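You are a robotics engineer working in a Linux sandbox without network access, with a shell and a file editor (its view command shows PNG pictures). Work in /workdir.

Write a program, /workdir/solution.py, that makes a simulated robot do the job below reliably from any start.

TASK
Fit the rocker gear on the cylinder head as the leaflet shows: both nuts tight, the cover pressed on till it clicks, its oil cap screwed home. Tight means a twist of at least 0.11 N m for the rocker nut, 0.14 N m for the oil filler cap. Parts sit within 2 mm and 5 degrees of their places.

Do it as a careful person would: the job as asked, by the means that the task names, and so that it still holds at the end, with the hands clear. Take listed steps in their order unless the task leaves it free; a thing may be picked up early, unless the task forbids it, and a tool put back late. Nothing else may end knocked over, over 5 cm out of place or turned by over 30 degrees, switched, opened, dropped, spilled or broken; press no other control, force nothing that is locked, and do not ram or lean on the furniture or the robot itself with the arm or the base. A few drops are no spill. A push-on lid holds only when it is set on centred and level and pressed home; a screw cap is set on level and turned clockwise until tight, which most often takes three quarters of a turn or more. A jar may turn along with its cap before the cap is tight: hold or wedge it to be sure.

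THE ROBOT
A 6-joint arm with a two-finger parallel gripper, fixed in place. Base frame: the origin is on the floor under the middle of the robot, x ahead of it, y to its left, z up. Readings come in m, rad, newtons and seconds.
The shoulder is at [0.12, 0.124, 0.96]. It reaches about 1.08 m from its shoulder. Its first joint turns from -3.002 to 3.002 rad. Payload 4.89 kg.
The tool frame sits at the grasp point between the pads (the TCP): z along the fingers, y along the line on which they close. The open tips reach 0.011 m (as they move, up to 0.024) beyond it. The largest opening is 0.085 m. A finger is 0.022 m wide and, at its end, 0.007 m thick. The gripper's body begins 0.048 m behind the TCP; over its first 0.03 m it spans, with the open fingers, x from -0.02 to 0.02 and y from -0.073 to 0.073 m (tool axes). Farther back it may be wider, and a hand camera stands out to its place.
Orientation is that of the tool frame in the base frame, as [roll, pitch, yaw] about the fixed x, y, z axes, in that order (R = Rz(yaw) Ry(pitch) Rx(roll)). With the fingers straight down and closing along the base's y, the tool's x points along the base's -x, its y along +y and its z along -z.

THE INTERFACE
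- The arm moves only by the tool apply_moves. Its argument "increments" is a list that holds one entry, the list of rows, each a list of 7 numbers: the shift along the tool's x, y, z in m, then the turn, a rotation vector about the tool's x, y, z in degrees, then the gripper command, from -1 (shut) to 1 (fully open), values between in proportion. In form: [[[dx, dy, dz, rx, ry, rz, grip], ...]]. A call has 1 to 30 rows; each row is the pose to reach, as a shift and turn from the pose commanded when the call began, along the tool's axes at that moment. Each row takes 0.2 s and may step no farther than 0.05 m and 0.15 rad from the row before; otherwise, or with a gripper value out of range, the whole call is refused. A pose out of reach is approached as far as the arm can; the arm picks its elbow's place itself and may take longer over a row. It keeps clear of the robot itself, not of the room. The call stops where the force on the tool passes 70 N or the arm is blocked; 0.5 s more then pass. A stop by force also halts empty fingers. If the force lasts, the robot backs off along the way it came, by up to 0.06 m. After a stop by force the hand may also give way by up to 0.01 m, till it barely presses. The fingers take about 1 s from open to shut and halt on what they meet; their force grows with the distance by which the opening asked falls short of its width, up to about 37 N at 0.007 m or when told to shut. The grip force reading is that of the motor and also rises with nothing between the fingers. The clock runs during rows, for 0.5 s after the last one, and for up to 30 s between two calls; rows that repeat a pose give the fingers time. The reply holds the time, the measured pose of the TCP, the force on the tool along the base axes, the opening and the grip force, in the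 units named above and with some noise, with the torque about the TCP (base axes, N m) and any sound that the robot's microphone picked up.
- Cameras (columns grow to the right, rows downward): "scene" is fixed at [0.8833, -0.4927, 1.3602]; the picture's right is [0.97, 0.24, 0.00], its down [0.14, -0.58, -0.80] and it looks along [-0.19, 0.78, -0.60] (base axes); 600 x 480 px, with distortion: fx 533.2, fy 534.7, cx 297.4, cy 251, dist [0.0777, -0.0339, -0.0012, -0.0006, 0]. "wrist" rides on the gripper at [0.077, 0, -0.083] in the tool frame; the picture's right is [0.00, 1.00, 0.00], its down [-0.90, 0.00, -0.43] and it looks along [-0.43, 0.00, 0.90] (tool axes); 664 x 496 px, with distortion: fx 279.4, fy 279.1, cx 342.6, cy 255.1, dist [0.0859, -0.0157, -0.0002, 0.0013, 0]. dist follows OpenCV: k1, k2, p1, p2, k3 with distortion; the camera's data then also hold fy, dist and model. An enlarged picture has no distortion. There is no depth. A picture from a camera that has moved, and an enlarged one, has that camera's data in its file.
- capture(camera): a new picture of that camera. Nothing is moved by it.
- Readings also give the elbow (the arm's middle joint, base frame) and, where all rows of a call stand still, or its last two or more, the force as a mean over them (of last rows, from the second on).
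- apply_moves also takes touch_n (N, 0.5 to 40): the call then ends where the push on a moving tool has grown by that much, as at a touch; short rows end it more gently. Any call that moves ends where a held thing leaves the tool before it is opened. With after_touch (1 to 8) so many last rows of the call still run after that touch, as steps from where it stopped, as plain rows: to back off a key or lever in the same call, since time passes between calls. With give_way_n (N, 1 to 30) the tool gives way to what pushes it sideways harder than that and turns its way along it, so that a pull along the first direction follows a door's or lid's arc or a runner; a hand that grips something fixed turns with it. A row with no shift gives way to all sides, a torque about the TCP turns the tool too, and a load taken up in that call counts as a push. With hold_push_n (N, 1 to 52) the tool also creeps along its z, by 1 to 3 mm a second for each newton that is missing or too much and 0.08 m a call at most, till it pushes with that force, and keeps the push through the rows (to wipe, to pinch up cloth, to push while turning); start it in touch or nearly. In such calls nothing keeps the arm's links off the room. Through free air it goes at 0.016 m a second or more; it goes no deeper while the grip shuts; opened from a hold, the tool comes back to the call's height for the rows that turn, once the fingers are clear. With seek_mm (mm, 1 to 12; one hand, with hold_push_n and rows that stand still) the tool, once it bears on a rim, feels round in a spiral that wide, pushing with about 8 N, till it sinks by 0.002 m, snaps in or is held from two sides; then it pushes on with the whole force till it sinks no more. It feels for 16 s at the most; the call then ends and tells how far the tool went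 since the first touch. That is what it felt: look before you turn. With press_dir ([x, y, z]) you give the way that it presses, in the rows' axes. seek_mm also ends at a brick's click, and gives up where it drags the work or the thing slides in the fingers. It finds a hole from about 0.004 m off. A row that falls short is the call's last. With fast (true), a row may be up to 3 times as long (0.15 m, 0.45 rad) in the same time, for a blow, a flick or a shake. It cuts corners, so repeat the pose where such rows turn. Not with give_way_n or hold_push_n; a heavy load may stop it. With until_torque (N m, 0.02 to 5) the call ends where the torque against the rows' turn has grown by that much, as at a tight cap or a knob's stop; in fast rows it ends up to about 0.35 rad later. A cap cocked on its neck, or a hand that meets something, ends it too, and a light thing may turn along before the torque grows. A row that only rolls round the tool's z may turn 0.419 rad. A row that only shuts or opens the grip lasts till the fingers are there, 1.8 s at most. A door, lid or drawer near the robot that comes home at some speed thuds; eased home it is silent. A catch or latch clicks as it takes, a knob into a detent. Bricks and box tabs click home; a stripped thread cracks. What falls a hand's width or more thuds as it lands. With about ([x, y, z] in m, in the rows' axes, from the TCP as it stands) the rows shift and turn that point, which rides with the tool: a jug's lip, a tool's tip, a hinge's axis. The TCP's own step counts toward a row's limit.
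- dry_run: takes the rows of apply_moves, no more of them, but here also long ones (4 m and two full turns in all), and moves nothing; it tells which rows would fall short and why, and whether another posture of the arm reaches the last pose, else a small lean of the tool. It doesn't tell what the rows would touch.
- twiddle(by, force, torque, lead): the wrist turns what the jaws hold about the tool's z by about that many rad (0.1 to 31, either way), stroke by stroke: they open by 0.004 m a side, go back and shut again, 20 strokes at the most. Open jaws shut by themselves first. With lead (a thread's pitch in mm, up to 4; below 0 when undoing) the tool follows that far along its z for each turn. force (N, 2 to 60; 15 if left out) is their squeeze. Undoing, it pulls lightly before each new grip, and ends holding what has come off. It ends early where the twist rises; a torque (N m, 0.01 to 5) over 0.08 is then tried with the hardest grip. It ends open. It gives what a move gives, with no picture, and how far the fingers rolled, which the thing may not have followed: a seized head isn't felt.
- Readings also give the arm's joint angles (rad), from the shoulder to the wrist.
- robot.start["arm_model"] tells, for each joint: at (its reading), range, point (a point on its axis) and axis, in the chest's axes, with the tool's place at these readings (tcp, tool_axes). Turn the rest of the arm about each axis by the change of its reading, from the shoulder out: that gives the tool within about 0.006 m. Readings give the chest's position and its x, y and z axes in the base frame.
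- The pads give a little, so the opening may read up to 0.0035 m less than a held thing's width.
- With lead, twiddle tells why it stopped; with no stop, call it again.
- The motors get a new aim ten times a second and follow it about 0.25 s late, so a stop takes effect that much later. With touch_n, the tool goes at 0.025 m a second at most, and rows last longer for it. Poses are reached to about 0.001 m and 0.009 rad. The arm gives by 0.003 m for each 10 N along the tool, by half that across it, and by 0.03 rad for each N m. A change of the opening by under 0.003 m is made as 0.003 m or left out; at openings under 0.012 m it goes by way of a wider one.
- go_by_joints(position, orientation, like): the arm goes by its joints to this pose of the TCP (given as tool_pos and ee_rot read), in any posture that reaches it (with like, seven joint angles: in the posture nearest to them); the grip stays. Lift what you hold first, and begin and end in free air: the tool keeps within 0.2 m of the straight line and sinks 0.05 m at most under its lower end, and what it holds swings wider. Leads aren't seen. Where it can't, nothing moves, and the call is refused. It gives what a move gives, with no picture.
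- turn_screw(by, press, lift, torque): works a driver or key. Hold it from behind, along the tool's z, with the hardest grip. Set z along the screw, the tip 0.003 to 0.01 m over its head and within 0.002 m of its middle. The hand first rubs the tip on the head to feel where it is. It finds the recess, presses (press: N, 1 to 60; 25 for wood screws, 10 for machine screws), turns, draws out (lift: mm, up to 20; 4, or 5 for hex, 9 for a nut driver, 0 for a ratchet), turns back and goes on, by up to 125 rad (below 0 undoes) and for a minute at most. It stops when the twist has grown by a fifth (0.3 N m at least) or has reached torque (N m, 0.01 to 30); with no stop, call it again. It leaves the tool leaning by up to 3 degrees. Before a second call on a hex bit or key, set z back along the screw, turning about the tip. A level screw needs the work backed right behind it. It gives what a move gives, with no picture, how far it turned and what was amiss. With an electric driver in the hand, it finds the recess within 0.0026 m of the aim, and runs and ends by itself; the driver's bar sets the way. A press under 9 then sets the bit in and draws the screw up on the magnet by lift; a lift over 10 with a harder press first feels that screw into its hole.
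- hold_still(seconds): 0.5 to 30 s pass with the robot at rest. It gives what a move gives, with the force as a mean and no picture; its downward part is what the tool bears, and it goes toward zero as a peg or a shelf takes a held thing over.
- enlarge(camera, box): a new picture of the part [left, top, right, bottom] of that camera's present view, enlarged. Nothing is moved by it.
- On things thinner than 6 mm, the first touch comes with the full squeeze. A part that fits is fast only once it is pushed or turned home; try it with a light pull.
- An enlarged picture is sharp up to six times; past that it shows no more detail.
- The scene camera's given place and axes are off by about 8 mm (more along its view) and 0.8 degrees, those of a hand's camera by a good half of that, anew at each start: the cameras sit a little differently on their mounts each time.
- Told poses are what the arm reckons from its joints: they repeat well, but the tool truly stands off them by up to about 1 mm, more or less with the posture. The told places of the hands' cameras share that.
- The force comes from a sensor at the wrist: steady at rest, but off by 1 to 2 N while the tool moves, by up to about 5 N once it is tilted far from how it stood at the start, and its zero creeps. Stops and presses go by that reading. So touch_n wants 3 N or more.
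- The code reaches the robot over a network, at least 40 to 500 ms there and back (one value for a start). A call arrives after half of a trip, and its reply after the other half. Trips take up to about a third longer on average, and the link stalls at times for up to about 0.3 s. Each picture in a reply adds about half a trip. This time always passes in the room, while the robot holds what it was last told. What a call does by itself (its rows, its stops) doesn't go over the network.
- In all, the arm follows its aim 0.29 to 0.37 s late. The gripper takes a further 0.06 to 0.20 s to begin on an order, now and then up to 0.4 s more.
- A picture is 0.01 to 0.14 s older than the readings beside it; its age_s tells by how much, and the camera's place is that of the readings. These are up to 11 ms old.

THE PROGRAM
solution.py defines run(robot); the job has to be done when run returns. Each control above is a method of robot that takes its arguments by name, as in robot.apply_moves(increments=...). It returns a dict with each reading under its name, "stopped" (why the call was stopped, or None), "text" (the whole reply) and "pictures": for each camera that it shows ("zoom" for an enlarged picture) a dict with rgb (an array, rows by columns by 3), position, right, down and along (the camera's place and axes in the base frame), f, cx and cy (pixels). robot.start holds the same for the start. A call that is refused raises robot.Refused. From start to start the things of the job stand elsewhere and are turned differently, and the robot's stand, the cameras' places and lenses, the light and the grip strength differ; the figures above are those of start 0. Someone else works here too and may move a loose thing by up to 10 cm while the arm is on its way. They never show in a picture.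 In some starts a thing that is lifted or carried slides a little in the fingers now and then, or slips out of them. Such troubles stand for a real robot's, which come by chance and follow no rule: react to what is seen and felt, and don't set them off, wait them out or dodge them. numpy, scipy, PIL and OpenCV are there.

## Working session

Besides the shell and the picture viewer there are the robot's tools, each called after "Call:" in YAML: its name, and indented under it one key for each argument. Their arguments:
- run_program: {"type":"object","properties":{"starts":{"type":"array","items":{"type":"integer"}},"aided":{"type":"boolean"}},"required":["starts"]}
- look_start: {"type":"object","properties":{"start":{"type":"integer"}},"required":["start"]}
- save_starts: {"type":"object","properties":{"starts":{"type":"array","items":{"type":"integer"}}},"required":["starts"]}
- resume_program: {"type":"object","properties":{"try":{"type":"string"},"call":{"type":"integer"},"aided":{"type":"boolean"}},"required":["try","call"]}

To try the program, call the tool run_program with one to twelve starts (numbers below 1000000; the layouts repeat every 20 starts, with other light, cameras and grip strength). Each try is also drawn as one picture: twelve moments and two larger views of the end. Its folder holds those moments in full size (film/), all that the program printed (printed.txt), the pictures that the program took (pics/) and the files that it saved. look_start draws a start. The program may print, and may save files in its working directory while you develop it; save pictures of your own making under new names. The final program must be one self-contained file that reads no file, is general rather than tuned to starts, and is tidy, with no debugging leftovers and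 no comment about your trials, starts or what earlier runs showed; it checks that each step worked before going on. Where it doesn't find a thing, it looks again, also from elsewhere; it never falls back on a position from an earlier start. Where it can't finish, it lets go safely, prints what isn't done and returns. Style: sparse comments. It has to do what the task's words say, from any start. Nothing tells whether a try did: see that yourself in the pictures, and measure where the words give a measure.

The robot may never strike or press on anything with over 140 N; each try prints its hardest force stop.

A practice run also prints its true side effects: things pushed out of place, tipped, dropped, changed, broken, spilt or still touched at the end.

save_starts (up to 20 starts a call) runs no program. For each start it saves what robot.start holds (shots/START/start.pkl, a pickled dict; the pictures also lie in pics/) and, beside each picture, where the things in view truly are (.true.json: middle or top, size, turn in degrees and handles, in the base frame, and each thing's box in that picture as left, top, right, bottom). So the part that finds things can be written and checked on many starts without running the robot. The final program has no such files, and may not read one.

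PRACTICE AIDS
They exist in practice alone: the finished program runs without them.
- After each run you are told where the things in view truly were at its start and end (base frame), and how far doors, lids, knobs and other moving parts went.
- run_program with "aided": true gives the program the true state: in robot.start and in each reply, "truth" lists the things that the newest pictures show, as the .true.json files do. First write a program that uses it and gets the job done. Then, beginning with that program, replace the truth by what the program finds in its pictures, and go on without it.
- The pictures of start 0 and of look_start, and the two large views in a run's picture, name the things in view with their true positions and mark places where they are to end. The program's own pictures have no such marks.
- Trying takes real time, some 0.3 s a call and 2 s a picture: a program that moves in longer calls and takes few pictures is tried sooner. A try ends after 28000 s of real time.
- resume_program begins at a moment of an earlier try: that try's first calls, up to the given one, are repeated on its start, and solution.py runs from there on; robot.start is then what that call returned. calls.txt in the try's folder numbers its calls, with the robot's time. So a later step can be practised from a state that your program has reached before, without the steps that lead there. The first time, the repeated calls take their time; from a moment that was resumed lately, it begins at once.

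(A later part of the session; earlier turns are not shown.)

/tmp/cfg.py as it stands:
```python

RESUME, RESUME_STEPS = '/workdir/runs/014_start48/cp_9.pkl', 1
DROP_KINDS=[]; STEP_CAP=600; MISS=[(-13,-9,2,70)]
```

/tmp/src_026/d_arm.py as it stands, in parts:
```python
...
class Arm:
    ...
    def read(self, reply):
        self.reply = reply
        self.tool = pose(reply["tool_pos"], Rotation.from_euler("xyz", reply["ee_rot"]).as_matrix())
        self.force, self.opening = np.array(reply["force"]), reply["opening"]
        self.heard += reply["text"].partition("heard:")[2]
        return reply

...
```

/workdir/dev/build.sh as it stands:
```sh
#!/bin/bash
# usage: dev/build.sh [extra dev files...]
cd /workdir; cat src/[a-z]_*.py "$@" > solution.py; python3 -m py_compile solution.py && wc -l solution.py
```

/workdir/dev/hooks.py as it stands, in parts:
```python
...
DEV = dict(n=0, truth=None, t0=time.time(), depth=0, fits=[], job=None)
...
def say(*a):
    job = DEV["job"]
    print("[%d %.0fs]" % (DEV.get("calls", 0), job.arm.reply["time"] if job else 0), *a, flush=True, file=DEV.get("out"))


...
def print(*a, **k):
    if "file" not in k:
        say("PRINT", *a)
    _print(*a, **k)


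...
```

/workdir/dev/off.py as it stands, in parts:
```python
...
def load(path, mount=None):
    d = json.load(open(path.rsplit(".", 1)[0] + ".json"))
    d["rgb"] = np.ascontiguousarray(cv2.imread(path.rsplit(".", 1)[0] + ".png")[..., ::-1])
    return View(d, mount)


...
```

Call:
run_program:
  starts: [90,91,92,93,94,95,96,97,98,99,100,101]
  aided: true

```text
start 90: the program ran to its end; ended at 1423 s after 450 calls; force stops 0; side effects: none; picture: runs/026_start90/film.png
truly, at the start (base frame, m): small cylinder head middle [0.725, 0.291, 0.79], turned -50.0 degrees; pushrod guide plate middle [0.576, 0.343, 0.751], turned -45.0 degrees; pushrod middle [0.481, 0.438, 0.772], turned -45.0 degrees; rocker arm middle [0.908, -0.033, 0.74], turned -40.0 degrees; rocker pivot ball middle [0.859, 0.18, 0.745], turned -45.0 degrees; pushrod middle [0.52, 0.4, 0.772], turned -45.0 degrees; rocker arm middle [0.815, 0.018, 0.74], turned 71.0 degrees; rocker pivot ball middle [0.902, 0.138, 0.745], turned -45.0 degrees; cork cover gasket middle [0.64, 0.491, 0.743], turned -45.0 degrees; rocker nut middle [0.923, 0.313, 0.741], turned -134.0 degrees; rocker nut middle [0.96, 0.229, 0.741], turned 93.0 degrees; rocker cover middle [1.055, 0.113, 0.774], turned 126.0 degrees; oil filler cap middle [0.657, 0.172, 0.74], turned -76.0 degrees
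truly, at the end (base frame, m): small cylinder head middle [0.725, 0.29, 0.79], turned -50.0 degrees; cork cover gasket middle [0.731, 0.295, 0.793], turned -51.0 degrees; rocker cover middle [0.732, 0.296, 0.837], turned 129.0 degrees; oil filler cap middle [0.732, 0.296, 0.879], turned 73.0 degrees; cylinder head board middle [0.767, 0.3, 0.741], turned -45.0 degrees; cylinder head leaflet middle [0.964, 0.562, 0.853], turned -35.0 degrees

start 91: the program ran to its end; ended at 1281 s after 403 calls; force stops 0; side effects: none; picture: runs/026_start91/film.png
truly, at the start (base frame, m): small cylinder head middle [0.771, 0.305, 0.79], turned -45.0 degrees; pushrod guide plate middle [0.576, 0.343, 0.751], turned -45.0 degrees; pushrod middle [0.481, 0.438, 0.772], turned -45.0 degrees; rocker arm middle [0.995, 0.094, 0.74], turned -125.0 degrees; rocker pivot ball middle [0.859, 0.18, 0.745], turned -45.0 degrees; pushrod middle [0.52, 0.4, 0.772], turned -45.0 degrees; rocker arm middle [0.839, 0.411, 0.74], turned 86.0 degrees; rocker pivot ball middle [0.902, 0.138, 0.745], turned -45.0 degrees; cork cover gasket middle [0.64, 0.491, 0.743], turned -45.0 degrees; rocker nut middle [0.852, 0.03, 0.741], turned 45.0 degrees; rocker nut middle [0.697, 0.175, 0.741], turned -26.0 degrees; rocker cover middle [0.945, 0.234, 0.774], turned -125.0 degrees; oil filler cap middle [0.542, 0.266, 0.735], turned 56.0 degrees; cylinder head board middle [0.767, 0.301, 0.741], turned -45.0 degrees
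truly, at the end (base frame, m): small cylinder head middle [0.771, 0.305, 0.79], turned -45.0 degrees; cork cover gasket middle [0.778, 0.31, 0.793], turned -45.0 degrees; rocker cover middle [0.778, 0.311, 0.837], turned -45.0 degrees; oil filler cap middle [0.778, 0.311, 0.879], turned -163.0 degrees; cylinder head board middle [0.767, 0.3, 0.741], turned -45.0 degrees; cylinder head leaflet middle [1.05, 0.439, 0.853], turned -47.0 degrees

start 92: the program ran to its end; ended at 1411 s after 423 calls; force stops 0; side effects: none; picture: runs/026_start92/film.png
truly, at the start (base frame, m): small cylinder head middle [0.774, 0.155, 0.79], turned 29.0 degrees; pushrod guide plate middle [0.576, 0.131, 0.751], turned -45.0 degrees; pushrod middle [0.481, 0.226, 0.772], turned -45.0 degrees; rocker arm middle [0.647, -0.009, 0.74], turned -77.0 degrees; rocker pivot ball middle [0.859, -0.032, 0.745], turned -45.0 degrees; pushrod middle [0.52, 0.187, 0.772], turned -45.0 degrees; rocker arm middle [0.894, 0.092, 0.74], turned -62.0 degrees; rocker pivot ball middle [0.902, -0.074, 0.745], turned -45.0 degrees; cork cover gasket middle [0.64, 0.279, 0.743], turned -45.0 degrees; rocker nut middle [0.828, -0.045, 0.741], turned 53.0 degrees; rocker nut middle [0.904, 0.014, 0.741], turned -107.0 degrees; rocker cover middle [1.041, -0.046, 0.774], turned -131.0 degrees; oil filler cap middle [0.456, 0.14, 0.736], turned -174.0 degrees
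truly, at the end (base frame, m): small cylinder head middle [0.774, 0.156, 0.79], turned 29.0 degrees; cork cover gasket middle [0.77, 0.163, 0.793], turned 29.0 degrees; rocker cover middle [0.77, 0.164, 0.837], turned -150.0 degrees; oil filler cap middle [0.77, 0.164, 0.879], turned -65.0 degrees; cylinder head board middle [0.767, 0.088, 0.741], turned -45.0 degrees; cylinder head leaflet middle [1.0, 0.303, 0.853], turned -50.0 degrees

start 93: the program ran to its end; ended at 1261 s after 428 calls; force stops 0; side effects: none; picture: runs/026_start93/film.png
truly, at the start (base frame, m): small cylinder head middle [0.755, -0.257, 0.79], turned -180.0 degrees; pushrod guide plate middle [0.6, -0.165, 0.751], turned -90.0 degrees; pushrod middle [0.6, -0.03, 0.772], turned -90.0 degrees; rocker arm middle [0.831, -0.388, 0.74], turned 13.0 degrees; rocker pivot ball middle [0.685, -0.48, 0.745], turned -90.0 degrees; pushrod middle [0.6, -0.085, 0.772], turned -90.0 degrees; rocker arm middle [0.713, -0.704, 0.736], turned -46.0 degrees; rocker pivot ball middle [0.685, -0.54, 0.745], turned -90.0 degrees; cork cover gasket middle [0.75, -0.105, 0.743], turned -90.0 degrees; rocker nut middle [0.787, -0.46, 0.741], turned -38.0 degrees; rocker nut middle [0.742, -0.642, 0.741], turned -47.0 degrees; rocker cover middle [0.774, -0.555, 0.774], turned 175.0 degrees; oil filler cap middle [0.549, 0.048, 0.735], turned -48.0 degrees
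truly, at the end (base frame, m): small cylinder head middle [0.755, -0.257, 0.79], turned -180.0 degrees; cork cover gasket middle [0.756, -0.265, 0.793], turned 0.0 degrees; rocker cover middle [0.755, -0.266, 0.837], turned -180.0 degrees; oil filler cap middle [0.755, -0.266, 0.879], turned 5.0 degrees; cylinder head board middle [0.705, -0.33, 0.741], turned -90.0 degrees; cylinder head leaflet middle [1.016, -0.338, 0.853], turned -86.0 degrees

start 94: the program ran to its end; ended at 1219 s after 401 calls; force stops 0; side effects: none; picture: runs/026_start94/film.png
truly, at the start (base frame, m): small cylinder head middle [0.361, 0.654, 0.79], turned 4.0 degrees; pushrod guide plate middle [0.215, 0.6, 0.751], turned 0.0 degrees; pushrod middle [0.08, 0.6, 0.772], turned 0.0 degrees; rocker arm middle [0.685, 0.572, 0.74], turned 100.0 degrees; rocker pivot ball middle [0.53, 0.685, 0.745], turned 0.0 degrees; pushrod middle [0.135, 0.6, 0.772], turned 0.0 degrees; rocker arm middle [0.367, 0.822, 0.74], turned 59.0 degrees; rocker pivot ball middle [0.59, 0.685, 0.745], turned 0.0 degrees; cork cover gasket middle [0.155, 0.75, 0.743], turned 0.0 degrees; rocker nut middle [0.486, 0.753, 0.741], turned -76.0 degrees; rocker nut middle [0.62, 0.692, 0.741], turned 106.0 degrees; rocker cover middle [0.767, 0.694, 0.771], turned 169.0 degrees; oil filler cap middle [0.072, 0.542, 0.74], turned 131.0 degrees
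truly, at the end (base frame, m): small cylinder head middle [0.361, 0.654, 0.79], turned 4.0 degrees; cork cover gasket middle [0.36, 0.662, 0.793], turned 4.0 degrees; rocker cover middle [0.36, 0.663, 0.837], turned -176.0 degrees; oil filler cap middle [0.36, 0.663, 0.879], turned -113.0 degrees; cylinder head board middle [0.38, 0.705, 0.741], turned 0.0 degrees; cylinder head leaflet middle [0.373, 1.036, 0.853], turned 0.0 degrees

start 95: the program ran to its end; ended at 364 s after 161 calls; force stops 0; side effects: none; picture: runs/026_start95/film.png
truly, at the start (base frame, m): small cylinder head middle [0.269, -0.665, 0.79], turned -135.0 degrees; pushrod guide plate middle [0.307, -0.47, 0.751], turned -135.0 degrees; pushrod middle [0.403, -0.375, 0.772], turned -135.0 degrees; rocker arm middle [0.208, -0.521, 0.74], turned 94.0 degrees; rocker pivot ball middle [0.145, -0.753, 0.745], turned -135.0 degrees; pushrod middle [0.364, -0.414, 0.772], turned -135.0 degrees; rocker arm middle [0.032, -0.644, 0.736], turned -99.0 degrees; rocker pivot ball middle [0.102, -0.796, 0.745], turned -135.0 degrees; cork cover gasket middle [0.456, -0.534, 0.743], turned -135.0 degrees; rocker nut middle [-0.005, -0.835, 0.741], turned -81.0 degrees; rocker nut middle [0.334, -0.749, 0.741], turned 160.0 degrees; rocker cover middle [0.182, -0.841, 0.774], turned -162.0 degrees; oil filler cap middle [0.429, -0.301, 0.738], turned -66.0 degrees
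truly, at the end (base frame, m): small cylinder head middle [0.269, -0.665, 0.79], turned -135.0 degrees; pushrod guide plate middle [0.284, -0.681, 0.807], turned -135.0 degrees; pushrod middle [0.276, -0.704, 0.786], turned -119.0 degrees; rocker arm middle [0.292, -0.657, 0.832], turned -135.0 degrees; rocker pivot ball middle [0.145, -0.753, 0.745], turned -135.0 degrees; pushrod middle [0.307, -0.672, 0.786], turned -109.0 degrees; rocker arm middle [0.032, -0.644, 0.736], turned -99.0 degrees; rocker pivot ball middle [0.102, -0.796, 0.745], turned -135.0 degrees; cork cover gasket middle [0.456, -0.534, 0.743], turned -135.0 degrees; rocker nut middle [-0.005, -0.835, 0.741], turned -81.0 degrees; rocker nut middle [0.334, -0.749, 0.741], turned 160.0 degrees; rocker cover middle [0.182, -0.842, 0.774], turned -162.0 degrees; oil filler cap middle [0.429, -0.301, 0.738], turned -67.0 degrees; cylinder head board middle [0.265, -0.661, 0.741], turned -135.0 degrees
the arm was stopped: out of reach; trying again
the arm was stopped: out of reach; trying again
the arm was stopped: out of reach; trying again
the arm was stopped: out of reach; trying again
the arm was stopped: out of reach; trying again
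the arm was stopped: out of reach; trying again
the arm was stopped: out of reach; trying again
the arm was stopped: out of reach; trying again
the arm was stopped: out of reach; trying again
the arm was stopped: out of reach; trying again
the arm was stopped: out of reach; trying again
the arm was stopped: out of reach; trying again
Stopped: the rocker arm can't be brought to its place. Not fitted: rocker arm, pivot ball, pivot ball, rocker nut, rocker nut, gasket, rocker cover, oil cap.
The hand couldn't be cleared: the arm was stopped: out of reach.

start 96: the program ran to its end; ended at 1300 s after 428 calls; force stops 0; side effects: none; picture: runs/026_start96/film.png
truly, at the start (base frame, m): small cylinder head middle [0.65, -0.547, 0.79], turned -8.0 degrees; pushrod guide plate middle [0.661, -0.329, 0.751], turned -135.0 degrees; pushrod middle [0.757, -0.234, 0.772], turned -135.0 degrees; rocker arm middle [0.395, -0.804, 0.739], turned -27.0 degrees; rocker pivot ball middle [0.498, -0.612, 0.745], turned -135.0 degrees; pushrod middle [0.718, -0.272, 0.772], turned -135.0 degrees; rocker arm middle [0.448, -0.505, 0.74], turned 5.0 degrees; rocker pivot ball middle [0.456, -0.654, 0.745], turned -135.0 degrees; cork cover gasket middle [0.81, -0.393, 0.743], turned -135.0 degrees; rocker nut middle [0.378, -0.749, 0.741], turned -25.0 degrees; rocker nut middle [0.327, -0.549, 0.729], turned 107.0 degrees; rocker cover middle [0.297, -0.703, 0.774], turned -56.0 degrees; oil filler cap middle [0.621, -0.262, 0.736], turned 174.0 degrees
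truly, at the end (base frame, m): small cylinder head middle [0.65, -0.547, 0.79], turned -8.0 degrees; cork cover gasket middle [0.65, -0.539, 0.793], turned 172.0 degrees; rocker cover middle [0.651, -0.538, 0.837], turned -8.0 degrees; oil filler cap middle [0.651, -0.538, 0.879], turned -72.0 degrees; cylinder head board middle [0.619, -0.52, 0.741], turned -135.0 degrees; cylinder head leaflet middle [0.797, -0.789, 0.853], turned -130.0 degrees

start 97: the program ran to its end; ended at 1289 s after 422 calls; force stops 0; side effects: none; picture: runs/026_start97/film.png
truly, at the start (base frame, m): small cylinder head middle [0.798, -0.283, 0.79], turned 96.0 degrees; pushrod guide plate middle [0.6, -0.065, 0.751], turned -90.0 degrees; pushrod middle [0.6, 0.07, 0.772], turned -90.0 degrees; rocker arm middle [0.534, -0.54, 0.738], turned -116.0 degrees; rocker pivot ball middle [0.685, -0.38, 0.745], turned -90.0 degrees; pushrod middle [0.6, 0.015, 0.772], turned -90.0 degrees; rocker arm middle [0.543, -0.436, 0.739], turned 63.0 degrees; rocker pivot ball middle [0.685, -0.44, 0.745], turned -90.0 degrees; cork cover gasket middle [0.75, -0.005, 0.743], turned -90.0 degrees; rocker nut middle [0.53, -0.607, 0.728], turned -29.0 degrees; rocker nut middle [0.763, -0.447, 0.741], turned -159.0 degrees; rocker cover middle [0.603, -0.336, 0.774], turned -179.0 degrees; oil filler cap middle [0.577, -0.182, 0.74], turned -68.0 degrees
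truly, at the end (base frame, m): small cylinder head middle [0.798, -0.283, 0.79], turned 96.0 degrees; cork cover gasket middle [0.79, -0.284, 0.793], turned -84.0 degrees; rocker cover middle [0.789, -0.284, 0.837], turned -84.0 degrees; oil filler cap middle [0.789, -0.284, 0.879], turned 60.0 degrees; cylinder head board middle [0.705, -0.23, 0.741], turned -90.0 degrees; cylinder head leaflet middle [1.015, -0.334, 0.853], turned -87.0 degrees

start 98: the program ran to its end; ended at 1411 s after 437 calls; force stops 0; side effects: none; picture: runs/026_start98/film.png
truly, at the start (base frame, m): small cylinder head middle [0.581, 0.11, 0.79], turned -51.0 degrees; pushrod guide plate middle [0.47, 0.237, 0.751], turned -45.0 degrees; pushrod middle [0.375, 0.332, 0.772], turned -45.0 degrees; rocker arm middle [0.776, 0.23, 0.74], turned 164.0 degrees; rocker pivot ball middle [0.753, 0.074, 0.745], turned -45.0 degrees; pushrod middle [0.414, 0.293, 0.772], turned -45.0 degrees; rocker arm middle [0.832, -0.133, 0.739], turned -153.0 degrees; rocker pivot ball middle [0.795, 0.032, 0.745], turned -45.0 degrees; cork cover gasket middle [0.534, 0.385, 0.743], turned -45.0 degrees; rocker nut middle [0.75, -0.071, 0.741], turned 106.0 degrees; rocker nut middle [0.747, 0.038, 0.741], turned 133.0 degrees; rocker cover middle [0.873, 0.103, 0.774], turned -45.0 degrees; oil filler cap middle [0.642, 0.393, 0.74], turned 123.0 degrees; cylinder head board middle [0.661, 0.194, 0.741], turned -45.0 degrees
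truly, at the end (base frame, m): small cylinder head middle [0.582, 0.11, 0.79], turned -51.0 degrees; cork cover gasket middle [0.588, 0.116, 0.793], turned -51.0 degrees; rocker cover middle [0.589, 0.116, 0.837], turned -52.0 degrees; oil filler cap middle [0.642, 0.393, 0.74], turned 124.0 degrees; cylinder head board middle [0.661, 0.194, 0.741], turned -45.0 degrees
the gasket has left its place
the gasket's edge can't be reached; trying again
Stopped: the gasket isn't to be found. Not fitted: gasket, oil cap.

start 99: the program ran to its end; ended at 1405 s after 488 calls; force stops 0; side effects: none; picture: runs/026_start99/film.png
truly, at the start (base frame, m): small cylinder head middle [0.686, 0.215, 0.79], turned -140.0 degrees; pushrod guide plate middle [0.47, 0.237, 0.751], turned -45.0 degrees; pushrod middle [0.375, 0.332, 0.772], turned -45.0 degrees; rocker arm middle [0.766, -0.054, 0.74], turned 30.0 degrees; rocker pivot ball middle [0.753, 0.074, 0.745], turned -45.0 degrees; pushrod middle [0.414, 0.293, 0.772], turned -45.0 degrees; rocker arm middle [0.535, 0.092, 0.739], turned -78.0 degrees; rocker pivot ball middle [0.795, 0.032, 0.745], turned -45.0 degrees; cork cover gasket middle [0.534, 0.385, 0.743], turned -45.0 degrees; rocker nut middle [0.918, -0.038, 0.741], turned -153.0 degrees; rocker nut middle [0.709, -0.011, 0.741], turned 72.0 degrees; rocker cover middle [0.873, 0.103, 0.774], turned -45.0 degrees; oil filler cap middle [0.424, 0.43, 0.74], turned -144.0 degrees; cylinder head board middle [0.661, 0.194, 0.741], turned -45.0 degrees
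truly, at the end (base frame, m): small cylinder head middle [0.686, 0.215, 0.79], turned -140.0 degrees; cork cover gasket middle [0.692, 0.209, 0.793], turned 40.0 degrees; rocker cover middle [0.692, 0.208, 0.837], turned 40.0 degrees; oil filler cap middle [0.692, 0.208, 0.879], turned 61.0 degrees; cylinder head board middle [0.661, 0.194, 0.741], turned -45.0 degrees; cylinder head leaflet middle [0.878, 0.432, 0.853], turned -53.0 degrees
the part left the fingers; trying again
the part left the fingers; trying again

start 100: the program ran to its end; ended at 1405 s after 407 calls; force stops 0; side effects: none; picture: runs/026_start100/film.png
truly, at the start (base frame, m): small cylinder head middle [0.701, 0.305, 0.79], turned -45.0 degrees; pushrod guide plate middle [0.506, 0.343, 0.751], turned -45.0 degrees; pushrod middle [0.41, 0.438, 0.772], turned -45.0 degrees; rocker arm middle [0.875, -0.051, 0.736], turned 10.0 degrees; rocker pivot ball middle [0.788, 0.18, 0.745], turned -45.0 degrees; pushrod middle [0.449, 0.4, 0.772], turned -45.0 degrees; rocker arm middle [0.781, 0.395, 0.74], turned 53.0 degrees; rocker pivot ball middle [0.831, 0.138, 0.745], turned -45.0 degrees; cork cover gasket middle [0.569, 0.491, 0.743], turned -45.0 degrees; rocker nut middle [0.833, 0.182, 0.741], turned 59.0 degrees; rocker nut middle [0.957, 0.238, 0.741], turned 14.0 degrees; rocker cover middle [0.965, 0.108, 0.774], turned 27.0 degrees; oil filler cap middle [0.614, 0.2, 0.74], turned -159.0 degrees
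truly, at the end (base frame, m): small cylinder head middle [0.701, 0.305, 0.79], turned -45.0 degrees; pushrod guide plate middle [0.717, 0.321, 0.807], turned -45.0 degrees; pushrod middle [0.739, 0.312, 0.786], turned -27.0 degrees; rocker arm middle [0.723, 0.297, 0.832], turned -45.0 degrees; pushrod middle [0.708, 0.343, 0.786], turned -33.0 degrees; rocker arm middle [0.692, 0.328, 0.831], turned -45.0 degrees; rocker pivot ball middle [0.725, 0.298, 0.833], turned -31.0 degrees; cork cover gasket middle [0.569, 0.491, 0.743], turned -45.0 degrees; rocker nut middle [0.694, 0.329, 0.848], turned -172.0 degrees; rocker nut middle [0.957, 0.238, 0.741], turned 14.0 degrees; rocker cover middle [0.968, 0.152, 0.774], turned 27.0 degrees; oil filler cap middle [0.614, 0.2, 0.74], turned -159.0 degrees; cylinder head leaflet middle [0.889, 0.544, 0.853], turned -44.0 degrees; cylinder head board middle [0.696, 0.301, 0.741], turned -45.0 degrees
the fingers met something on the way to the rocker nut; trying again
there is no way to grip the rocker nut; trying again
there is no way to grip the rocker nut; trying again
there is no way to grip the rocker nut; trying again
there is no way to grip the rocker nut; trying again
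there is no way to grip the rocker nut; trying again
there is no way to grip the rocker nut; trying again
there is no way to grip the rocker nut; trying again
there is no way to grip the rocker nut; trying again
there is no way to grip the rocker nut; trying again
there is no way to grip the rocker nut; trying again
there is no way to grip the rocker nut; trying again
Stopped: the rocker nut can't be brought to its place. Not fitted: rocker nut, gasket, rocker cover, oil cap.

start 101: the program ran to its end; ended at 1447 s after 488 calls; force stops 0; side effects: none; picture: runs/026_start101/film.png
truly, at the start (base frame, m): small cylinder head middle [0.644, -0.31, 0.79], turned -131.0 degrees; pushrod guide plate middle [0.5, -0.165, 0.751], turned -90.0 degrees; pushrod middle [0.5, -0.03, 0.772], turned -90.0 degrees; rocker arm middle [0.462, -0.516, 0.74], turned 124.0 degrees; rocker pivot ball middle [0.585, -0.48, 0.745], turned -90.0 degrees; pushrod middle [0.5, -0.085, 0.772], turned -90.0 degrees; rocker arm middle [0.477, -0.686, 0.739], turned 5.0 degrees; rocker pivot ball middle [0.585, -0.54, 0.745], turned -90.0 degrees; cork cover gasket middle [0.65, -0.105, 0.743], turned -90.0 degrees; rocker nut middle [0.445, -0.565, 0.741], turned 121.0 degrees; rocker nut middle [0.748, -0.503, 0.741], turned 141.0 degrees; rocker cover middle [0.671, -0.641, 0.774], turned -15.0 degrees; oil filler cap middle [0.427, -0.056, 0.737], turned 2.0 degrees
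truly, at the end (base frame, m): small cylinder head middle [0.644, -0.31, 0.79], turned -131.0 degrees; cork cover gasket middle [0.65, -0.316, 0.793], turned 49.0 degrees; rocker cover middle [0.651, -0.316, 0.837], turned 50.0 degrees; oil filler cap middle [0.651, -0.316, 0.879], turned 66.0 degrees; cylinder head board middle [0.605, -0.33, 0.741], turned -90.0 degrees; cylinder head leaflet middle [0.922, -0.362, 0.853], turned -96.0 degrees
the rocker arm has moved; trying again
```

```bash
cd /workdir; cat dev/lg.sh; dev/lg.sh '026_start95' '' 200 | tail -32 | head -24; grep -n "out of reach" runs/026_start95/log.txt | head -3 | cut -c1-600; tail -40 runs/026_start95/calls.txt | cut -c1-200 | head -30
```

```text
#!/bin/bash
# usage: dev/lg.sh run [grep -E pattern] [width] -> condensed log
for d in $(ls -d /workdir/runs/$1); do echo "== $(basename $d)"
grep -E "${2:-.}" $d/log.txt | sed -E 's/credits ([^ ]+) [^v]*views/cr \1 v/; s/ cpu [0-9.]+//; s/; trying again//; s/ +/ /g; s/; the commanded pose is now the measured one//; s/\. apply_moves//; s/stops so far: //' | cut -c1-${3:-170}; done
[109 268s] SEATED pushrod views 1 q 0.87/0.86 n 83 off [-0.23 -0.3 -0.71 0.04 -0.17 -0. ] true-est [ 0.5 -0.1 0.9] yaw -119.0 tilt 0
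[109 268s] CHECKPOINT 3 MB 306
[109 268s] ===== 3 rocker arm
[118 284s] locate rocker arm True q 0.74/0.73 cr 0.73@0 v 2 at [ -58.6 -139.5 8.3] yaw 94.3 tilt 0.0 true-est [ 0.6 -0.3 -0.1] yaw 94.0 tilt 0
[118 284s] plan (0.00 0.00 29.06 | 127.3 -127.3 -0.0) w 20.0 spare 8 lean 0/0 roll 1.52/-0.64 stretch 0.522
[123 296s] close_in False off [-0.27 0.49 -0.46]
[125 300s] picked o 20.40 g 32 in hand (0.13 0.00 28.69 | 127.3 -127.3 -0.0)
[127 307s] sight ARM q [0.79 0.80 0.80 0.80 0.80] n 615 moved(tool) [ 0.5 -0.06 0.2 0.17 0.02 0.03] true-est [ 0.8 -0.5 0.3] yaw -135.0 tilt 0
[129 309s] sight ARM q [0.80 0.80 0.80 0.79 0.80 0.77] n 614 moved(tool) [-0.05 0. 0.07 0.09 -0.07 -0.08] head [ 0.26 0.15 -0.03 -0. ] true-est [ 0.8 -0. 0.4] yaw -135.0 tilt 0
[133 315s] close_in False off [ 0.34 -0.64 0.31]
[134 318s] lower to 17.0 -> 17.11 False xy off [0.07 0.26]
[135 321s] lower to -3.0 -> 0.21 False xy off [0.36 0.46]
[138 325s] SEATED rocker arm views 1 q 0.75/0.74 n 741 off [ 0.29 -0.44 -0.31 -0.1 0.19 -0.03] true-est [0.2 0.1 1. ] yaw -135.0 tilt 0
[138 325s] CHECKPOINT 4 MB 306
[138 325s] ===== 4 rocker arm
[147 344s] locate rocker arm True q 0.78/0.72 cr 0.75@18 v 2 at [ 153.2 -175.9 4.3] yaw -97.1 tilt 18.0 true-est [ 0.6 0.2 -0.2] yaw -99.0 tilt 18
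[147 344s] plan (0.00 0.00 32.06 | 127.3 -127.3 -0.0) w 20.0 spare 8 lean 18/0 roll -1.81/-0.69 stretch 0.600
[149 353s] PRINT the arm was stopped: out of reach
[150 354s] PRINT the arm was stopped: out of reach
[151 355s] PRINT the arm was stopped: out of reach
[152 356s] PRINT the arm was stopped: out of reach
[153 357s] PRINT the arm was stopped: out of reach
[154 358s] PRINT the arm was stopped: out of reach
[155 359s] PRINT the arm was stopped: out of reach
68:[149 353s] PRINT the arm was stopped: out of reach; trying again
69:[150 354s] PRINT the arm was stopped: out of reach; trying again
70:[151 355s] PRINT the arm was stopped: out of reach; trying again
122 295.0 s apply_moves
123 296.3 s apply_moves
124 298.3 s apply_moves
125 300.2 s apply_moves
126 306.6 s apply_moves
127 306.6 s enlarge
128 309.2 s apply_moves
129 309.3 s enlarge
130 311.2 s apply_moves
131 312.6 s apply_moves
132 313.9 s apply_moves
133 315.3 s apply_moves
134 317.6 s apply_moves
135 320.8 s apply_moves
136 323.0 s apply_moves
137 324.9 s apply_moves
138 325.0 s enlarge
139 327.8 s apply_moves
140 330.0 s apply_moves
141 330.1 s enlarge
142 333.1 s apply_moves
143 333.2 s enlarge
144 337.5 s apply_moves
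145 337.6 s enlarge
146 343.6 s apply_moves
147 343.7 s enlarge
148 350.9 s apply_moves
149 352.9 s apply_moves
150 353.8 s apply_moves
151 354.8 s apply_moves
```

```bash
cd /workdir && dev/lg.sh '026_start100' '' 200 | tail -52 | head -34; dev/lg.sh '026_start98' '' 200 | tail -22
```

```text
[297 857s] by_guess rocker cover [] []
[297 857s] by_colour rocker cover [] []
[297 857s] by_colour rocker cover 1.45 0.63 (295.39 87.74 -0.35 | 0.2 0.0 72.1) true-est [ 0.8 0.1 -0.2] yaw 27.0 tilt 0
[301 870s] locate rocker cover True q 0.70/0.63 cr 0.66@0 v 2 at [296.6 87.9 42.2] yaw 26.9 tilt 0.0 true-est [-0.1 0.7 -0.7] yaw 27.0 tilt 0
[301 870s] SEEK rocker cover True
[305 883s] locate rocker nut True q 0.81/0.78 cr 0.80@0 v 2 at [227.4 140.8 9.6] yaw 13.0 tilt 0.0 true-est [ 0.1 0.3 -1.1] yaw 14.0 tilt 0
[305 883s] plan: none;
[305 883s] PRINT there is no way to grip the rocker nut
[314 930s] locate rocker nut True q 0.78/0.72 cr 0.75@0 v 2 at [227.3 140.7 10.1] yaw 13.3 tilt 0.0 true-est [ 0.2 0.3 -1.6] yaw 14.0 tilt 0
[314 930s] PRINT there is no way to grip the rocker nut
[317 967s] LOOKS OFF rocker arm 0.68/261 [-0.04 0.26 0.34 -1.04 -0.42 -0.05] true-est [-0.7 -0.1 -0.6] yaw -45.0 tilt 0
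[318 967s] SEATED rocker arm views 1 q 0.81/0.78 n 551 off [ 0.08 1.24 0.48 0.49 0.71 -0.19] true-est [-0.7 0. -0.7] yaw -45.0 tilt 0
[324 979s] locate rocker nut True q 0.82/0.77 cr 0.79@0 v 2 at [227.5 140.7 9.9] yaw 13.8 tilt 0.0 true-est [ 0.1 0.5 -1.5] yaw 14.0 tilt 0
[324 979s] PRINT there is no way to grip the rocker nut
[327 1016s] LOOKS OFF rocker arm 0.66/266 [-0.04 0.58 0.61 -0.85 -0.96 -0.03] true-est [-0.7 0. -0.7] yaw -45.0 tilt 0
[328 1016s] SEATED rocker arm views 1 q 0.81/0.77 n 549 off [ 0.25 1.38 0.53 0.34 0.73 -0.23] true-est [-0.9 -0.1 -0.8] yaw -45.0 tilt 0
[334 1028s] locate rocker nut True q 0.79/0.70 cr 0.75@0 v 2 at [227.7 140.8 9.5] yaw 13.7 tilt 0.0 true-est [-0.1 0.5 -1.1] yaw 14.0 tilt 0
[334 1028s] PRINT there is no way to grip the rocker nut
[337 1064s] LOOKS OFF rocker arm 0.69/258 [-0.28 0.26 0.48 -0.65 -0.66 0.01] true-est [-0.9 -0.1 -0.8] yaw -45.0 tilt 0
[338 1064s] SEATED rocker arm views 1 q 0.80/0.75 n 549 off [ 0.3 1.24 0.64 0.3 0.67 -0.22] true-est [-1. 0. -0.9] yaw -45.0 tilt 0
[344 1078s] locate rocker nut True q 0.84/0.80 cr 0.82@0 v 2 at [227.4 140.9 9.7] yaw 13.6 tilt 0.0 true-est [ 0. 0.3 -1.3] yaw 14.0 tilt 0
[344 1078s] PRINT there is no way to grip the rocker nut
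[347 1114s] LOOKS OFF rocker arm 0.69/263 [-0.38 0.44 0.1 0.42 0.51 -0.35] true-est [-1. 0. -0.9] yaw -45.0 tilt 0
[348 1114s] SEATED rocker arm views 1 q 0.81/0.78 n 550 off [ 0.22 1.28 0.74 0.38 0.74 -0.23] true-est [-0.9 -0. -1. ] yaw -45.0 tilt 0
[354 1127s] locate rocker nut True q 0.83/0.78 cr 0.80@0 v 2 at [227.5 140.8 9.8] yaw 13.7 tilt 0.0 true-est [ 0.1 0.4 -1.3] yaw 14.0 tilt 0
[354 1127s] PRINT there is no way to grip the rocker nut
[357 1163s] LOOKS OFF rocker arm 0.69/263 [-0.27 0.29 0.19 0.01 -0.39 -0.13] true-est [-0.9 -0. -1. ] yaw -45.0 tilt 0
[358 1163s] SEATED rocker arm views 1 q 0.81/0.77 n 551 off [ 0.33 1.19 0.74 0.43 0.73 -0.24] true-est [-1. 0.1 -1. ] yaw -45.0 tilt 0
[364 1175s] locate rocker nut True q 0.83/0.80 cr 0.81@0 v 2 at [227.5 140.9 9.7] yaw 13.5 tilt 0.0 true-est [-0. 0.4 -1.3] yaw 14.0 tilt 0
[364 1175s] PRINT there is no way to grip the rocker nut
[367 1212s] LOOKS OFF rocker arm 0.66/264 [-0.51 0.57 -0.08 0.44 0.8 -0.48] true-est [-1. 0.1 -1. ] yaw -45.0 tilt 0
[368 1212s] SEATED rocker arm views 1 q 0.81/0.75 n 549 off [ 0.22 1.4 0.56 0.33 0.78 -0.24] true-est [-0.9 -0.1 -0.8] yaw -45.0 tilt 0
[368 1212s] LOOKS OFF rocker nut 0.72/74 [ 0.3 1.4 -0.04 1.57 -0.57 -0.91] true-est [ 0. 0.4 -0.8] yaw -172.0 tilt 0
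[369 1212s] SEATED rocker nut views 1 q 0.88/0.88 n 188 off [ 0.29 0.49 0.27 -0.06 0.03 -0. ] true-est [-0.2 0.1 -0.7] yaw -172.0 tilt 0
[371 1114s] ===== 9 gasket
[381 1156s] locate gasket True q 0.63/0.53 cr 0.47@0 v 3 at [ 4.5 -106.7 63.6] yaw -51.9 tilt 0.0 true-est [-0.7 0.7 -2.6] yaw -51.0 tilt 0
[381 1156s] PRINT the gasket's edge can't be reached
[392 1195s] locate gasket False q 0.73/0.61 cr -0.04@0 v 3 at [ 4.1 -107.3 58.3] yaw -51.6 tilt 0.0 true-est [-0.1 0.8 2.7] yaw -51.0 tilt 0
[396 1210s] by_guess gasket [] []
[396 1210s] by_colour gasket [] []
[396 1210s] by_colour gasket [] []
[398 1215s] by_colour gasket 0.87 (-86.16 207.63 -5.29 | -3.4 7.9 95.1) true-est [-159.5 -285.5 64.9] yaw -51.0 tilt 0
[404 1240s] locate gasket False q 0.18/0.01 cr -0.60@16 v 3 at [-63. 197.7 -1.4] yaw 133.5 tilt 16.1 true-est [-168.6 -262. 62.5] yaw -51.0 tilt 0
[406 1251s] by_colour gasket [] []
[408 1258s] by_colour gasket [] []
[410 1267s] by_colour gasket 0.93 0.72 (-30.36 -115.42 0.02 | -0.7 -0.3 83.3) true-est [ 30. -17.8 59.5] yaw -51.0 tilt 0
[416 1303s] locate gasket False q 0.96/0.95 cr 0.19@0 v 3 at [ -29.5 -113.6 0.7] yaw 38.4 tilt 0.0 true-est [ 28.1 -18.4 60.3] yaw -51.0 tilt 0
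[422 1340s] locate gasket False q 0.97/0.96 cr 0.21@0 v 3 at [-19.2 -85.9 -0.2] yaw 128.4 tilt 0.0 true-est [ 1.2 -30.7 61.2] yaw -51.0 tilt 0
[424 1351s] by_colour gasket [] []
[426 1355s] by_colour gasket 0.65 (-246.54 59.96 0.11 | 3.4 -6.2 174.8) true-est [ 58.5 -294.5 59.6] yaw -51.0 tilt 0
[432 1382s] locate gasket False q 0.22/0.02 cr -0.63@2 v 3 at [-248. 58.8 -1.1] yaw 134.7 tilt 2.4 true-est [ 60.4 -294.9 62.3] yaw -51.0 tilt 0
[434 1395s] by_colour gasket [] []
[436 1407s] by_colour gasket [] []
[436 1407s] SEEK gasket False
[436 1407s] PRINT Stopped: the gasket isn't to be found. Not fitted: gasket, oil cap.
[437 1411s] END real 2178 MB 315
```

```bash
cd /workdir && dev/lg.sh '026_start100' '' 220 | awk -F'[][ ]' '$2>=275 && $2<=305' ; dev/lg.sh '026_start98' '' 200 | awk -F'[][ ]' '$2>=360 && $2<=381'; ls runs/026_start95 runs/026_start100 | head -70; cat dev/hooks.py | head -120
```

```text
[276 794s] locate rocker nut True q 0.81/0.75 cr 0.78@0 v 2 at [227.6 140.6 10. ] yaw 13.0 tilt 0.0 true-est [ 0.1 0.6 -1.5] yaw 14.0 tilt 0
[276 794s] plan: none;
[276 794s] plan (-3.79 -6.57 32.85 | -145.6 -84.0 -25.7) w 16.0 spare 4 lean 20/20 roll 1.91/-0.13 stretch 0.948
[281 810s]  {'touch_n': 5} F [ 0.3 0.8 -0.1] Mz 0.040 o 23.8 g 0 stopped in row 7: TOUCH
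[281 813s] close_in True off [ 0.13 -0.02 18.82]
[281 813s] PRINT the fingers met something on the way to the rocker nut
[287 826s] NOT SHOWN rocker cover 0.12/463 [ 2.78 -2.12 -0.12 0.57 -1.21 0.49] true-est [ 2.2 44.9 0.2] yaw 27.0 tilt 0
[293 842s] locate rocker cover False q 0.11/0.10 cr 0.11@0 v 3 at [316.5 60.1 43.8] yaw 125.2 tilt 0.0 true-est [ 5.6 34.4 -2.3] yaw 27.0 tilt 0
[297 857s] by_guess rocker cover [] []
[297 857s] by_colour rocker cover [] []
[297 857s] by_colour rocker cover 1.45 0.63 (295.39 87.74 -0.35 | 0.2 0.0 72.1) true-est [ 0.8 0.1 -0.2] yaw 27.0 tilt 0
[301 870s] locate rocker cover True q 0.70/0.63 cr 0.66@0 v 2 at [296.6 87.9 42.2] yaw 26.9 tilt 0.0 true-est [-0.1 0.7 -0.7] yaw 27.0 tilt 0
[301 870s] SEEK rocker cover True
[305 883s] locate rocker nut True q 0.81/0.78 cr 0.80@0 v 2 at [227.4 140.8 9.6] yaw 13.0 tilt 0.0 true-est [ 0.1 0.3 -1.1] yaw 14.0 tilt 0
[305 883s] plan: none;
[305 883s] PRINT there is no way to grip the rocker nut
[360 1080s]  {} F [ 0.1 0.7 -2.6] Mz 0.060 o 28.9 g 38 
[363 1085s] SEATED rocker cover views 1 q 0.81/0.74 n 676 off [-0.16 -0.02 0.13 -0. 0.26 -0.24] true-est [ 0.7 0.3 -0.2] yaw -52.0 tilt 0
[363 1085s] CHECKPOINT 11 MB 306
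[363 1085s] ===== 11 oil cap
[366 1091s] LOOKS OFF gasket 0.65/82 [-0.78 -0.78 -0.08 1.96 -0.02 0.14] true-est [-0. 0.8 -0.6] yaw -51.0 tilt 0
[371 1114s] NOT SEATED gasket views 3 q 0.76/0.63 n 266 off [-0.06 -0.07 -2.23 0.1 1.27 0.45] true-est [-0.3 0.4 1.7] yaw -51.0 tilt 0
[371 1114s] PRINT the gasket has left its place
[371 1114s] CHECKPOINT 9 MB 306
[371 1114s] ===== 9 gasket
[381 1156s] locate gasket True q 0.63/0.53 cr 0.47@0 v 3 at [ 4.5 -106.7 63.6] yaw -51.9 tilt 0.0 true-est [-0.7 0.7 -2.6] yaw -51.0 tilt 0
[381 1156s] PRINT the gasket's edge can't be reached
runs/026_start100:
calls.txt
cp_0.pkl
cp_1.pkl
cp_2.pkl
cp_3.pkl
cp_4.pkl
cp_5.pkl
cp_6.pkl
cp_7.pkl
cp_8.pkl
d0293_loc.pkl
d0297_seek.pkl
film
film.png
log.txt
ov00311_loc.jpg
ov00312_loc.jpg
ov00403_sight.jpg
ov00424_sight.jpg
ov00515_seat.jpg
ov00606_loc.jpg
ov00607_loc.jpg
ov00698_sight.jpg
ov00719_sight.jpg
ov00800_seat.jpg
ov00891_loc.jpg
ov00892_loc.jpg
ov00983_sight.jpg
ov01004_sight.jpg
ov01095_seat.jpg
ov01126_notshown.jpg
ov01137_seat.jpg
ov01198_loc.jpg
ov01199_loc.jpg
ov01290_sight.jpg
ov01311_sight.jpg
ov01402_seat.jpg
ov01493_loc.jpg
ov01494_loc.jpg
ov01595_sight.jpg
ov01616_sight.jpg
ov01727_seat.jpg
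ov01728_seat.jpg
ov01759_notshown.jpg
ov01760_seat.jpg
ov01821_loc.jpg
ov01822_loc.jpg
ov01913_sight.jpg
ov01934_sight.jpg
ov02025_seat.jpg
ov02116_loc.jpg
ov02117_loc.jpg
ov02208_sight.jpg
ov02229_sight.jpg
ov02310_seat.jpg
ov02401_loc.jpg
ov02402_loc.jpg
ov02493_sight.jpg
ov02514_sight.jpg
ov02665_seat.jpg
ov02766_loc.jpg
ov02767_loc.jpg
ov02878_notshown.jpg
ov02930_loc.jpg
ov02931_loc.jpg
ov02939_loc.jpg
ov03012_loc.jpg
ov03013_loc.jpg
ov03054_loc.jpg


# ================================================================ dev hooks
import pickle, time, os, resource
np.set_printoptions(suppress=True, precision=2, linewidth=170)
DEV = dict(n=0, truth=None, t0=time.time(), depth=0, fits=[], job=None)
TRUTH_NAMES = {"pushrod guide plate": GUIDE_PLATE, "pushrod": PUSHROD, "rocker arm": ROCKER_ARM, "rocker pivot ball": PIVOT_BALL,
               "cork cover gasket": CORK_GASKET, "rocker nut": ROCKER_NUT, "rocker cover": ROCKER_COVER, "oil filler cap": OIL_CAP}
MODEL_NAMES = {id(v): k for k, v in list(globals().items()) if isinstance(v, Model)}


def say(*a):
    job = DEV["job"]
    print("[%d %.0fs]" % (DEV.get("calls", 0), job.arm.reply["time"] if job else 0), *a, flush=True, file=DEV.get("out"))


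def pm(T):
    return "(%.2f %.2f %.2f | %.1f %.1f %.1f)" % (*(T[:3, 3] * 1e3), *np.degrees(turn_of(T[:3, :3])))


def dg(A, B):
    return gap(A, B) * ([1e3] * 3 + [57.3] * 3)


class TimeCap(Stuck):
    pass


class Spy:
    def __init__(self, robot):
        self._r = robot
        self.start, self.Refused = robot.start, robot.Refused

    def __getattr__(self, name):
        f = getattr(self._r, name)

        def call(**kw):
            r = DEV["meddle"](name, f, kw) if DEV.get("meddle") else f(**kw)
            DEV["calls"] = DEV.get("calls", 0) + 1
            if r.get("time", 0) > DEV.get("cap", 2300) and name == "enlarge":
                DEV["cap"] = 1e9
                raise TimeCap("time cap")
            if r.get("truth"):
                DEV["truth"] = r["truth"]
            text = r["text"]
            tail = text[text.find("]]", text.find("chest axes")) + 2:].strip().replace("\n", " | ") if "chest axes" in text else ""
            opts = {k: v for k, v in kw.items() if k != "increments"}
            if name not in ("capture", "enlarge") and (set(opts) - {"touch_n"} or r["stopped"] or tail or abs(r["force"][2]) > 2.5 and DEV.get("loud")):
                say("  .", name, opts, "F", np.array(r["force"]), "Mz %.3f" % r["moment"][2], "o %.1f g %.0f" % (r["opening"] * 1e3, r["grip_force"]),
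                    tail.replace("the force on the tool changed by as much as was asked; the commanded pose now lies on the row's line, as far along as the tool got", "TOUCH"))
            return r
        return call


def overlay(tag, view, items):
    img = np.ascontiguousarray(view.rgb[..., ::-1])
    img = (255 * (img / 255.0) ** 0.7).astype(np.uint8)
    for k, (model, T, others) in enumerate(items):
        _, px, _ = view.outline(model, T, others, max(model.step, 7 / view.scale(apply(T, model.middle))))
        for u, v in px:
            cv2.circle(img, (int(u * 16), int(v * 16)), 12, ((0, 255, 0), (255, 0, 255), (255, 255, 0))[k % 3], -1, cv2.LINE_AA, 4)
    DEV["n"] += 1
    cv2.putText(img, "%d %s" % (DEV.get("calls", 0), tag), (5, 20), 0, 0.6, (0, 0, 255), 2)
    cv2.imwrite("ov%05d_%s.jpg" % (DEV.get("calls", 0) * 10 + DEV["n"] % 10, tag.split()[0]), img)


def watch(cls, name, after):
    plain = getattr(cls, name)

    def wrapped(self, *a, **k):
        first = len(DEV["fits"])
        t = time.process_time()
        DEV["depth"] += 1
        try:
            out = plain(self, *a, **k)
            DEV["cpu"] = time.process_time() - t
            after(self, out, DEV["fits"][first:], *a, **k)
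        finally:
            DEV["depth"] -= 1
            del DEV["fits"][first:]
        return out
    setattr(cls, name, wrapped)


_fit = fit


def fit(model, T, views, W=FREE, others=(), *a, **k):
    out = _fit(model, T, views, W, others, *a, **k)
    if DEV["depth"]:
        DEV["fits"].append((model, T, list(views), others, out))
    return out


def true_of(kind, point):
    things = DEV["truth"] or []
    things = things["things"] if isinstance(things, dict) else things
    c = [t for t in things if TRUTH_NAMES.get(t["name"]) is kind]
    if not c:
        return ""
    t = min(c, key=lambda t: norm(np.array(t["centre"]) - point))
    return "true-est %s yaw %s tilt %s" % (((np.array(t["centre"]) - point) * 1e3).round(1), t["yaw"], t["tilt"])


def qs(fits):
    return " ".join("%.2f" % x[4].quality for x in fits if x)


_credit = Job.credit


def credit(self, thing, found, views):
    c = _credit(self, thing, found, views)
    DEV.setdefault("credits", []).append((c, found, len(views)))
    return c


Job.credit = credit
```

```bash
cd /workdir && sed -n 60,72p runs/026_start95/log.txt | cut -c1-400; cat dev/res.sh; sed -n '120,400p' dev/hooks.py | grep -n "def \|RESUME" ; python3 - <<'E'
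import pickle,glob,json
for f in sorted(glob.glob('runs/026_start95/pics/*.json'))[-2:]:
    d=json.load(open(f)); print(f, {k:v for k,v in d.items() if k in('position','along','right')})
E
cat start0/*.txt 2>/dev/null | head -20; python3 -c "
import pickle
d=pickle.load(open('shots/15/start.pkl','rb')); print(d['arm_model']); print(d['joint angles'], d['tool_pos'])"
```

```text
[133 315s] close_in False off [ 0.34 -0.64  0.31]
[134 318s] lower to 17.0 -> 17.11 False xy off [0.07 0.26]
[135 321s] lower to -3.0 -> 0.21 False xy off [0.36 0.46]
[138 325s] SEATED rocker arm views 1 q 0.75/0.74 n 741 off [ 0.29 -0.44 -0.31 -0.1   0.19 -0.03] true-est [0.2 0.1 1. ] yaw -135.0 tilt 0
[138 325s] CHECKPOINT 4 MB 306
[138 325s] ===== 4 rocker arm
[147 344s] locate rocker arm True q 0.78/0.72 credits 0.75@18 0.75@18 0.75@18 0.75@18 views 2 at [ 153.2 -175.9    4.3] yaw -97.1 tilt 18.0 true-est [ 0.6  0.2 -0.2] yaw -99.0 tilt 18 cpu 5.1
[147 344s] plan (0.00 0.00 32.06 | 127.3 -127.3 -0.0) w 20.0 spare 8 lean 18/0 roll -1.81/-0.69 stretch 0.600 cpu 0.6
[149 353s] PRINT the arm was stopped: out of reach; trying again
[150 354s] PRINT the arm was stopped: out of reach; trying again
[151 355s] PRINT the arm was stopped: out of reach; trying again
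[152 356s] PRINT the arm was stopped: out of reach; trying again
[153 357s] PRINT the arm was stopped: out of reach; trying again
#!/bin/bash
# usage: dev/res.sh run cp steps [python lines...]  -> builds a resume program, prints the call to resume at
cd /workdir; d=$(ls -d runs/*$1); { echo; echo "RESUME, RESUME_STEPS = '/workdir/$d/cp_$2.pkl', $3"; shift 3; for l in "$@"; do echo "$l"; done; } > /tmp/cfg.py
dev/build.sh dev/hooks.py dev/t_drop.py /tmp/cfg.py
grep -o "cp_.*pkl" /tmp/cfg.py | while read f; do python3 -c "import pickle;print('$d', pickle.load(open('$d/$f','rb'))['calls'])"; done
2:def packed(v):
6:def snapshot(job):
12:def truths(kind):
18:def dump(tag, **what):
26:def picture(self, *a, **k):
33:def locate(self, thing, guesses=(), needed=SURE):
41:def by_guess(self, thing, views):
50:def after_locate(self, out, fits, thing, *a, **k):
63:def after_sight(self, out, fits, *a, **k):
74:def after_seated(self, out, fits, thing, step):
82:def after_glance(self, out, fits, view, thing, reach):
89:def after_found(tag):
90:    def after(self, out, fits, thing, *a):
98:def after_pick(self, out, fits, thing, plan):
102:def after_plan(self, out, fits, thing, *a, **k):
113:def after_calibrate(self, out, fits, *a, **k):
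138:def print(*a, **k):
152:def checkpoint(job, name, **extra):
162:def fill(job, state):
179:def restore(robot, path):
193:def begin(robot):
204:def do(self, step):
223:def survey(self):
234:RESUME = None
237:def run(robot):
239:    if RESUME:
240:        job, extra = restore(robot, RESUME)
241:        for step in STEPS[extra["k"]:extra["k"] + RESUME_STEPS]:
runs/026_start95/pics/176_zoom.json {'position': [0.0946, -0.5777, 0.9358], 'right': [0.7095, -0.7047, -0.001], 'along': [-0.3049, -0.3056, -0.902]}
runs/026_start95/pics/178_zoom.json {'position': [-0.0598, -0.6676, 0.9361], 'right': [-0.2658, 0.964, -0.0011], 'along': [0.41, 0.112, -0.9052]}
{'at': [-1.71845, 0.26965, 0.0, 1.50988, 1.77936, 1.5708, -1.71758], 'range': [[-2.96706, 2.96706], [-1.65806, 1.95477], [0.0, 0.0], [0.03491, 2.86234], [-1.15192, 4.76475], [-2.96706, 2.96706], [-3.05433, 3.05433]], 'point': [[0.06, 0.0, 0.0], [0.1965, -0.0203, 0.0], [0.1965, -0.0203, 0.0], [0.0503, -0.113, 0.4096], [-0.0062, -0.4923, 0.3284], [0.1194, -0.511, 0.3284], [0.1047, -0.6099, 0.2284]], 'axis': [[0.0, 0.0, 1.0], [0.9891, -0.1472, 0.0], [0.0, 0.0, 0.0], [0.9891, -0.1472, 0.0], [-0.9891, 0.1472, 0.0], [0.1472, 0.9891, 0.0001], [0.0, 0.0001, -1.0]], 'slides': [False, False, False, False, False, False, False], 'tcp': [0.1047, -0.6099, 0.0864], 'tool_axes': [[-1.0, 0.001, 0.0], [0.001, 1.0, 0.0001], [0.0, 0.0001, -1.0]]}
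[-1.719, 0.269, 0.0, 1.51, 1.78, 1.571, -1.717] [0.1047, -0.61, 1.0463]
```

```bash
cd /workdir && python3 - <<'E'
s=open('dev/hooks.py').read()
s=s.replace('''            if name not in ("capture", "enlarge") and (set''','''            if "out of reach" in text and DEV.setdefault("oor", 0) < 6:
                DEV["oor"] += 1
                say("OOR", text.replace("\\n", " | ")[:900], "rows", len(kw.get("increments", [[]])[0]), np.round(kw.get("increments", [[0]])[0][-1], 3))
            if name not in ("capture", "enlarge") and (set''')
open('dev/hooks.py','w').write(s)
E
dev/res.sh 026_start95 4 1 "DROP_KINDS=[]; STEP_CAP=300"
```

```text
2382 solution.py
runs/026_start95 138
```

Call:
resume_program:
  try: "026_start95"
  call: 138
  aided: true

```text
start 95: the program crashed; ended at 364 s after 22 calls; force stops 0; side effects: none; picture: runs/027_start95/film.png
truly, at the start (base frame, m): small cylinder head middle [0.269, -0.665, 0.79], turned -135.0 degrees; pushrod guide plate middle [0.307, -0.47, 0.751], turned -135.0 degrees; pushrod middle [0.403, -0.375, 0.772], turned -135.0 degrees; rocker arm middle [0.208, -0.521, 0.74], turned 94.0 degrees; rocker pivot ball middle [0.145, -0.753, 0.745], turned -135.0 degrees; pushrod middle [0.364, -0.414, 0.772], turned -135.0 degrees; rocker arm middle [0.032, -0.644, 0.736], turned -99.0 degrees; rocker pivot ball middle [0.102, -0.796, 0.745], turned -135.0 degrees; cork cover gasket middle [0.456, -0.534, 0.743], turned -135.0 degrees; rocker nut middle [-0.005, -0.835, 0.741], turned -81.0 degrees; rocker nut middle [0.334, -0.749, 0.741], turned 160.0 degrees; rocker cover middle [0.182, -0.841, 0.774], turned -162.0 degrees; oil filler cap middle [0.429, -0.301, 0.738], turned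 -66.0 degrees
truly, at the end (base frame, m): small cylinder head middle [0.269, -0.665, 0.79], turned -135.0 degrees; pushrod guide plate middle [0.284, -0.681, 0.807], turned -135.0 degrees; pushrod middle [0.276, -0.704, 0.786], turned -119.0 degrees; rocker arm middle [0.292, -0.657, 0.832], turned -135.0 degrees; rocker pivot ball middle [0.145, -0.753, 0.745], turned -135.0 degrees; pushrod middle [0.307, -0.672, 0.786], turned -109.0 degrees; rocker arm middle [0.032, -0.644, 0.736], turned -99.0 degrees; rocker pivot ball middle [0.102, -0.796, 0.745], turned -135.0 degrees; cork cover gasket middle [0.456, -0.534, 0.743], turned -135.0 degrees; rocker nut middle [-0.005, -0.835, 0.741], turned -81.0 degrees; rocker nut middle [0.334, -0.749, 0.741], turned 160.0 degrees; rocker cover middle [0.182, -0.842, 0.774], turned -162.0 degrees; oil filler cap middle [0.429, -0.301, 0.738], turned -67.0 degrees; cylinder head board middle [0.265, -0.661, 0.741], turned -135.0 degrees
the arm was stopped: out of reach; trying again
the arm was stopped: out of reach; trying again
the arm was stopped: out of reach; trying again
the arm was stopped: out of reach; trying again
the arm was stopped: out of reach; trying again
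the arm was stopped: out of reach; trying again
the arm was stopped: out of reach; trying again
the arm was stopped: out of reach; trying again
the arm was stopped: out of reach; trying again
the arm was stopped: out of reach; trying again
the arm was stopped: out of reach; trying again
the arm was stopped: out of reach; trying again
Traceback (most recent call last):
  File "solution.py", line 2252, in run
    job.do(step)
    ~~~~~~^^^^^^
  File "solution.py", line 2336, in do2
    _do2(self, step)
    ~~~~^^^^^^^^^^^^
  File "solution.py", line 2220, in do
    _do(self, step)
    ~~~^^^^^^^^^^^^
  File "solution.py", line 1861, in do
    raise Stuck("the %s can't be brought to its place" % step.kind.name)
<run_path>.Stuck: the rocker arm can't be brought to its place
```

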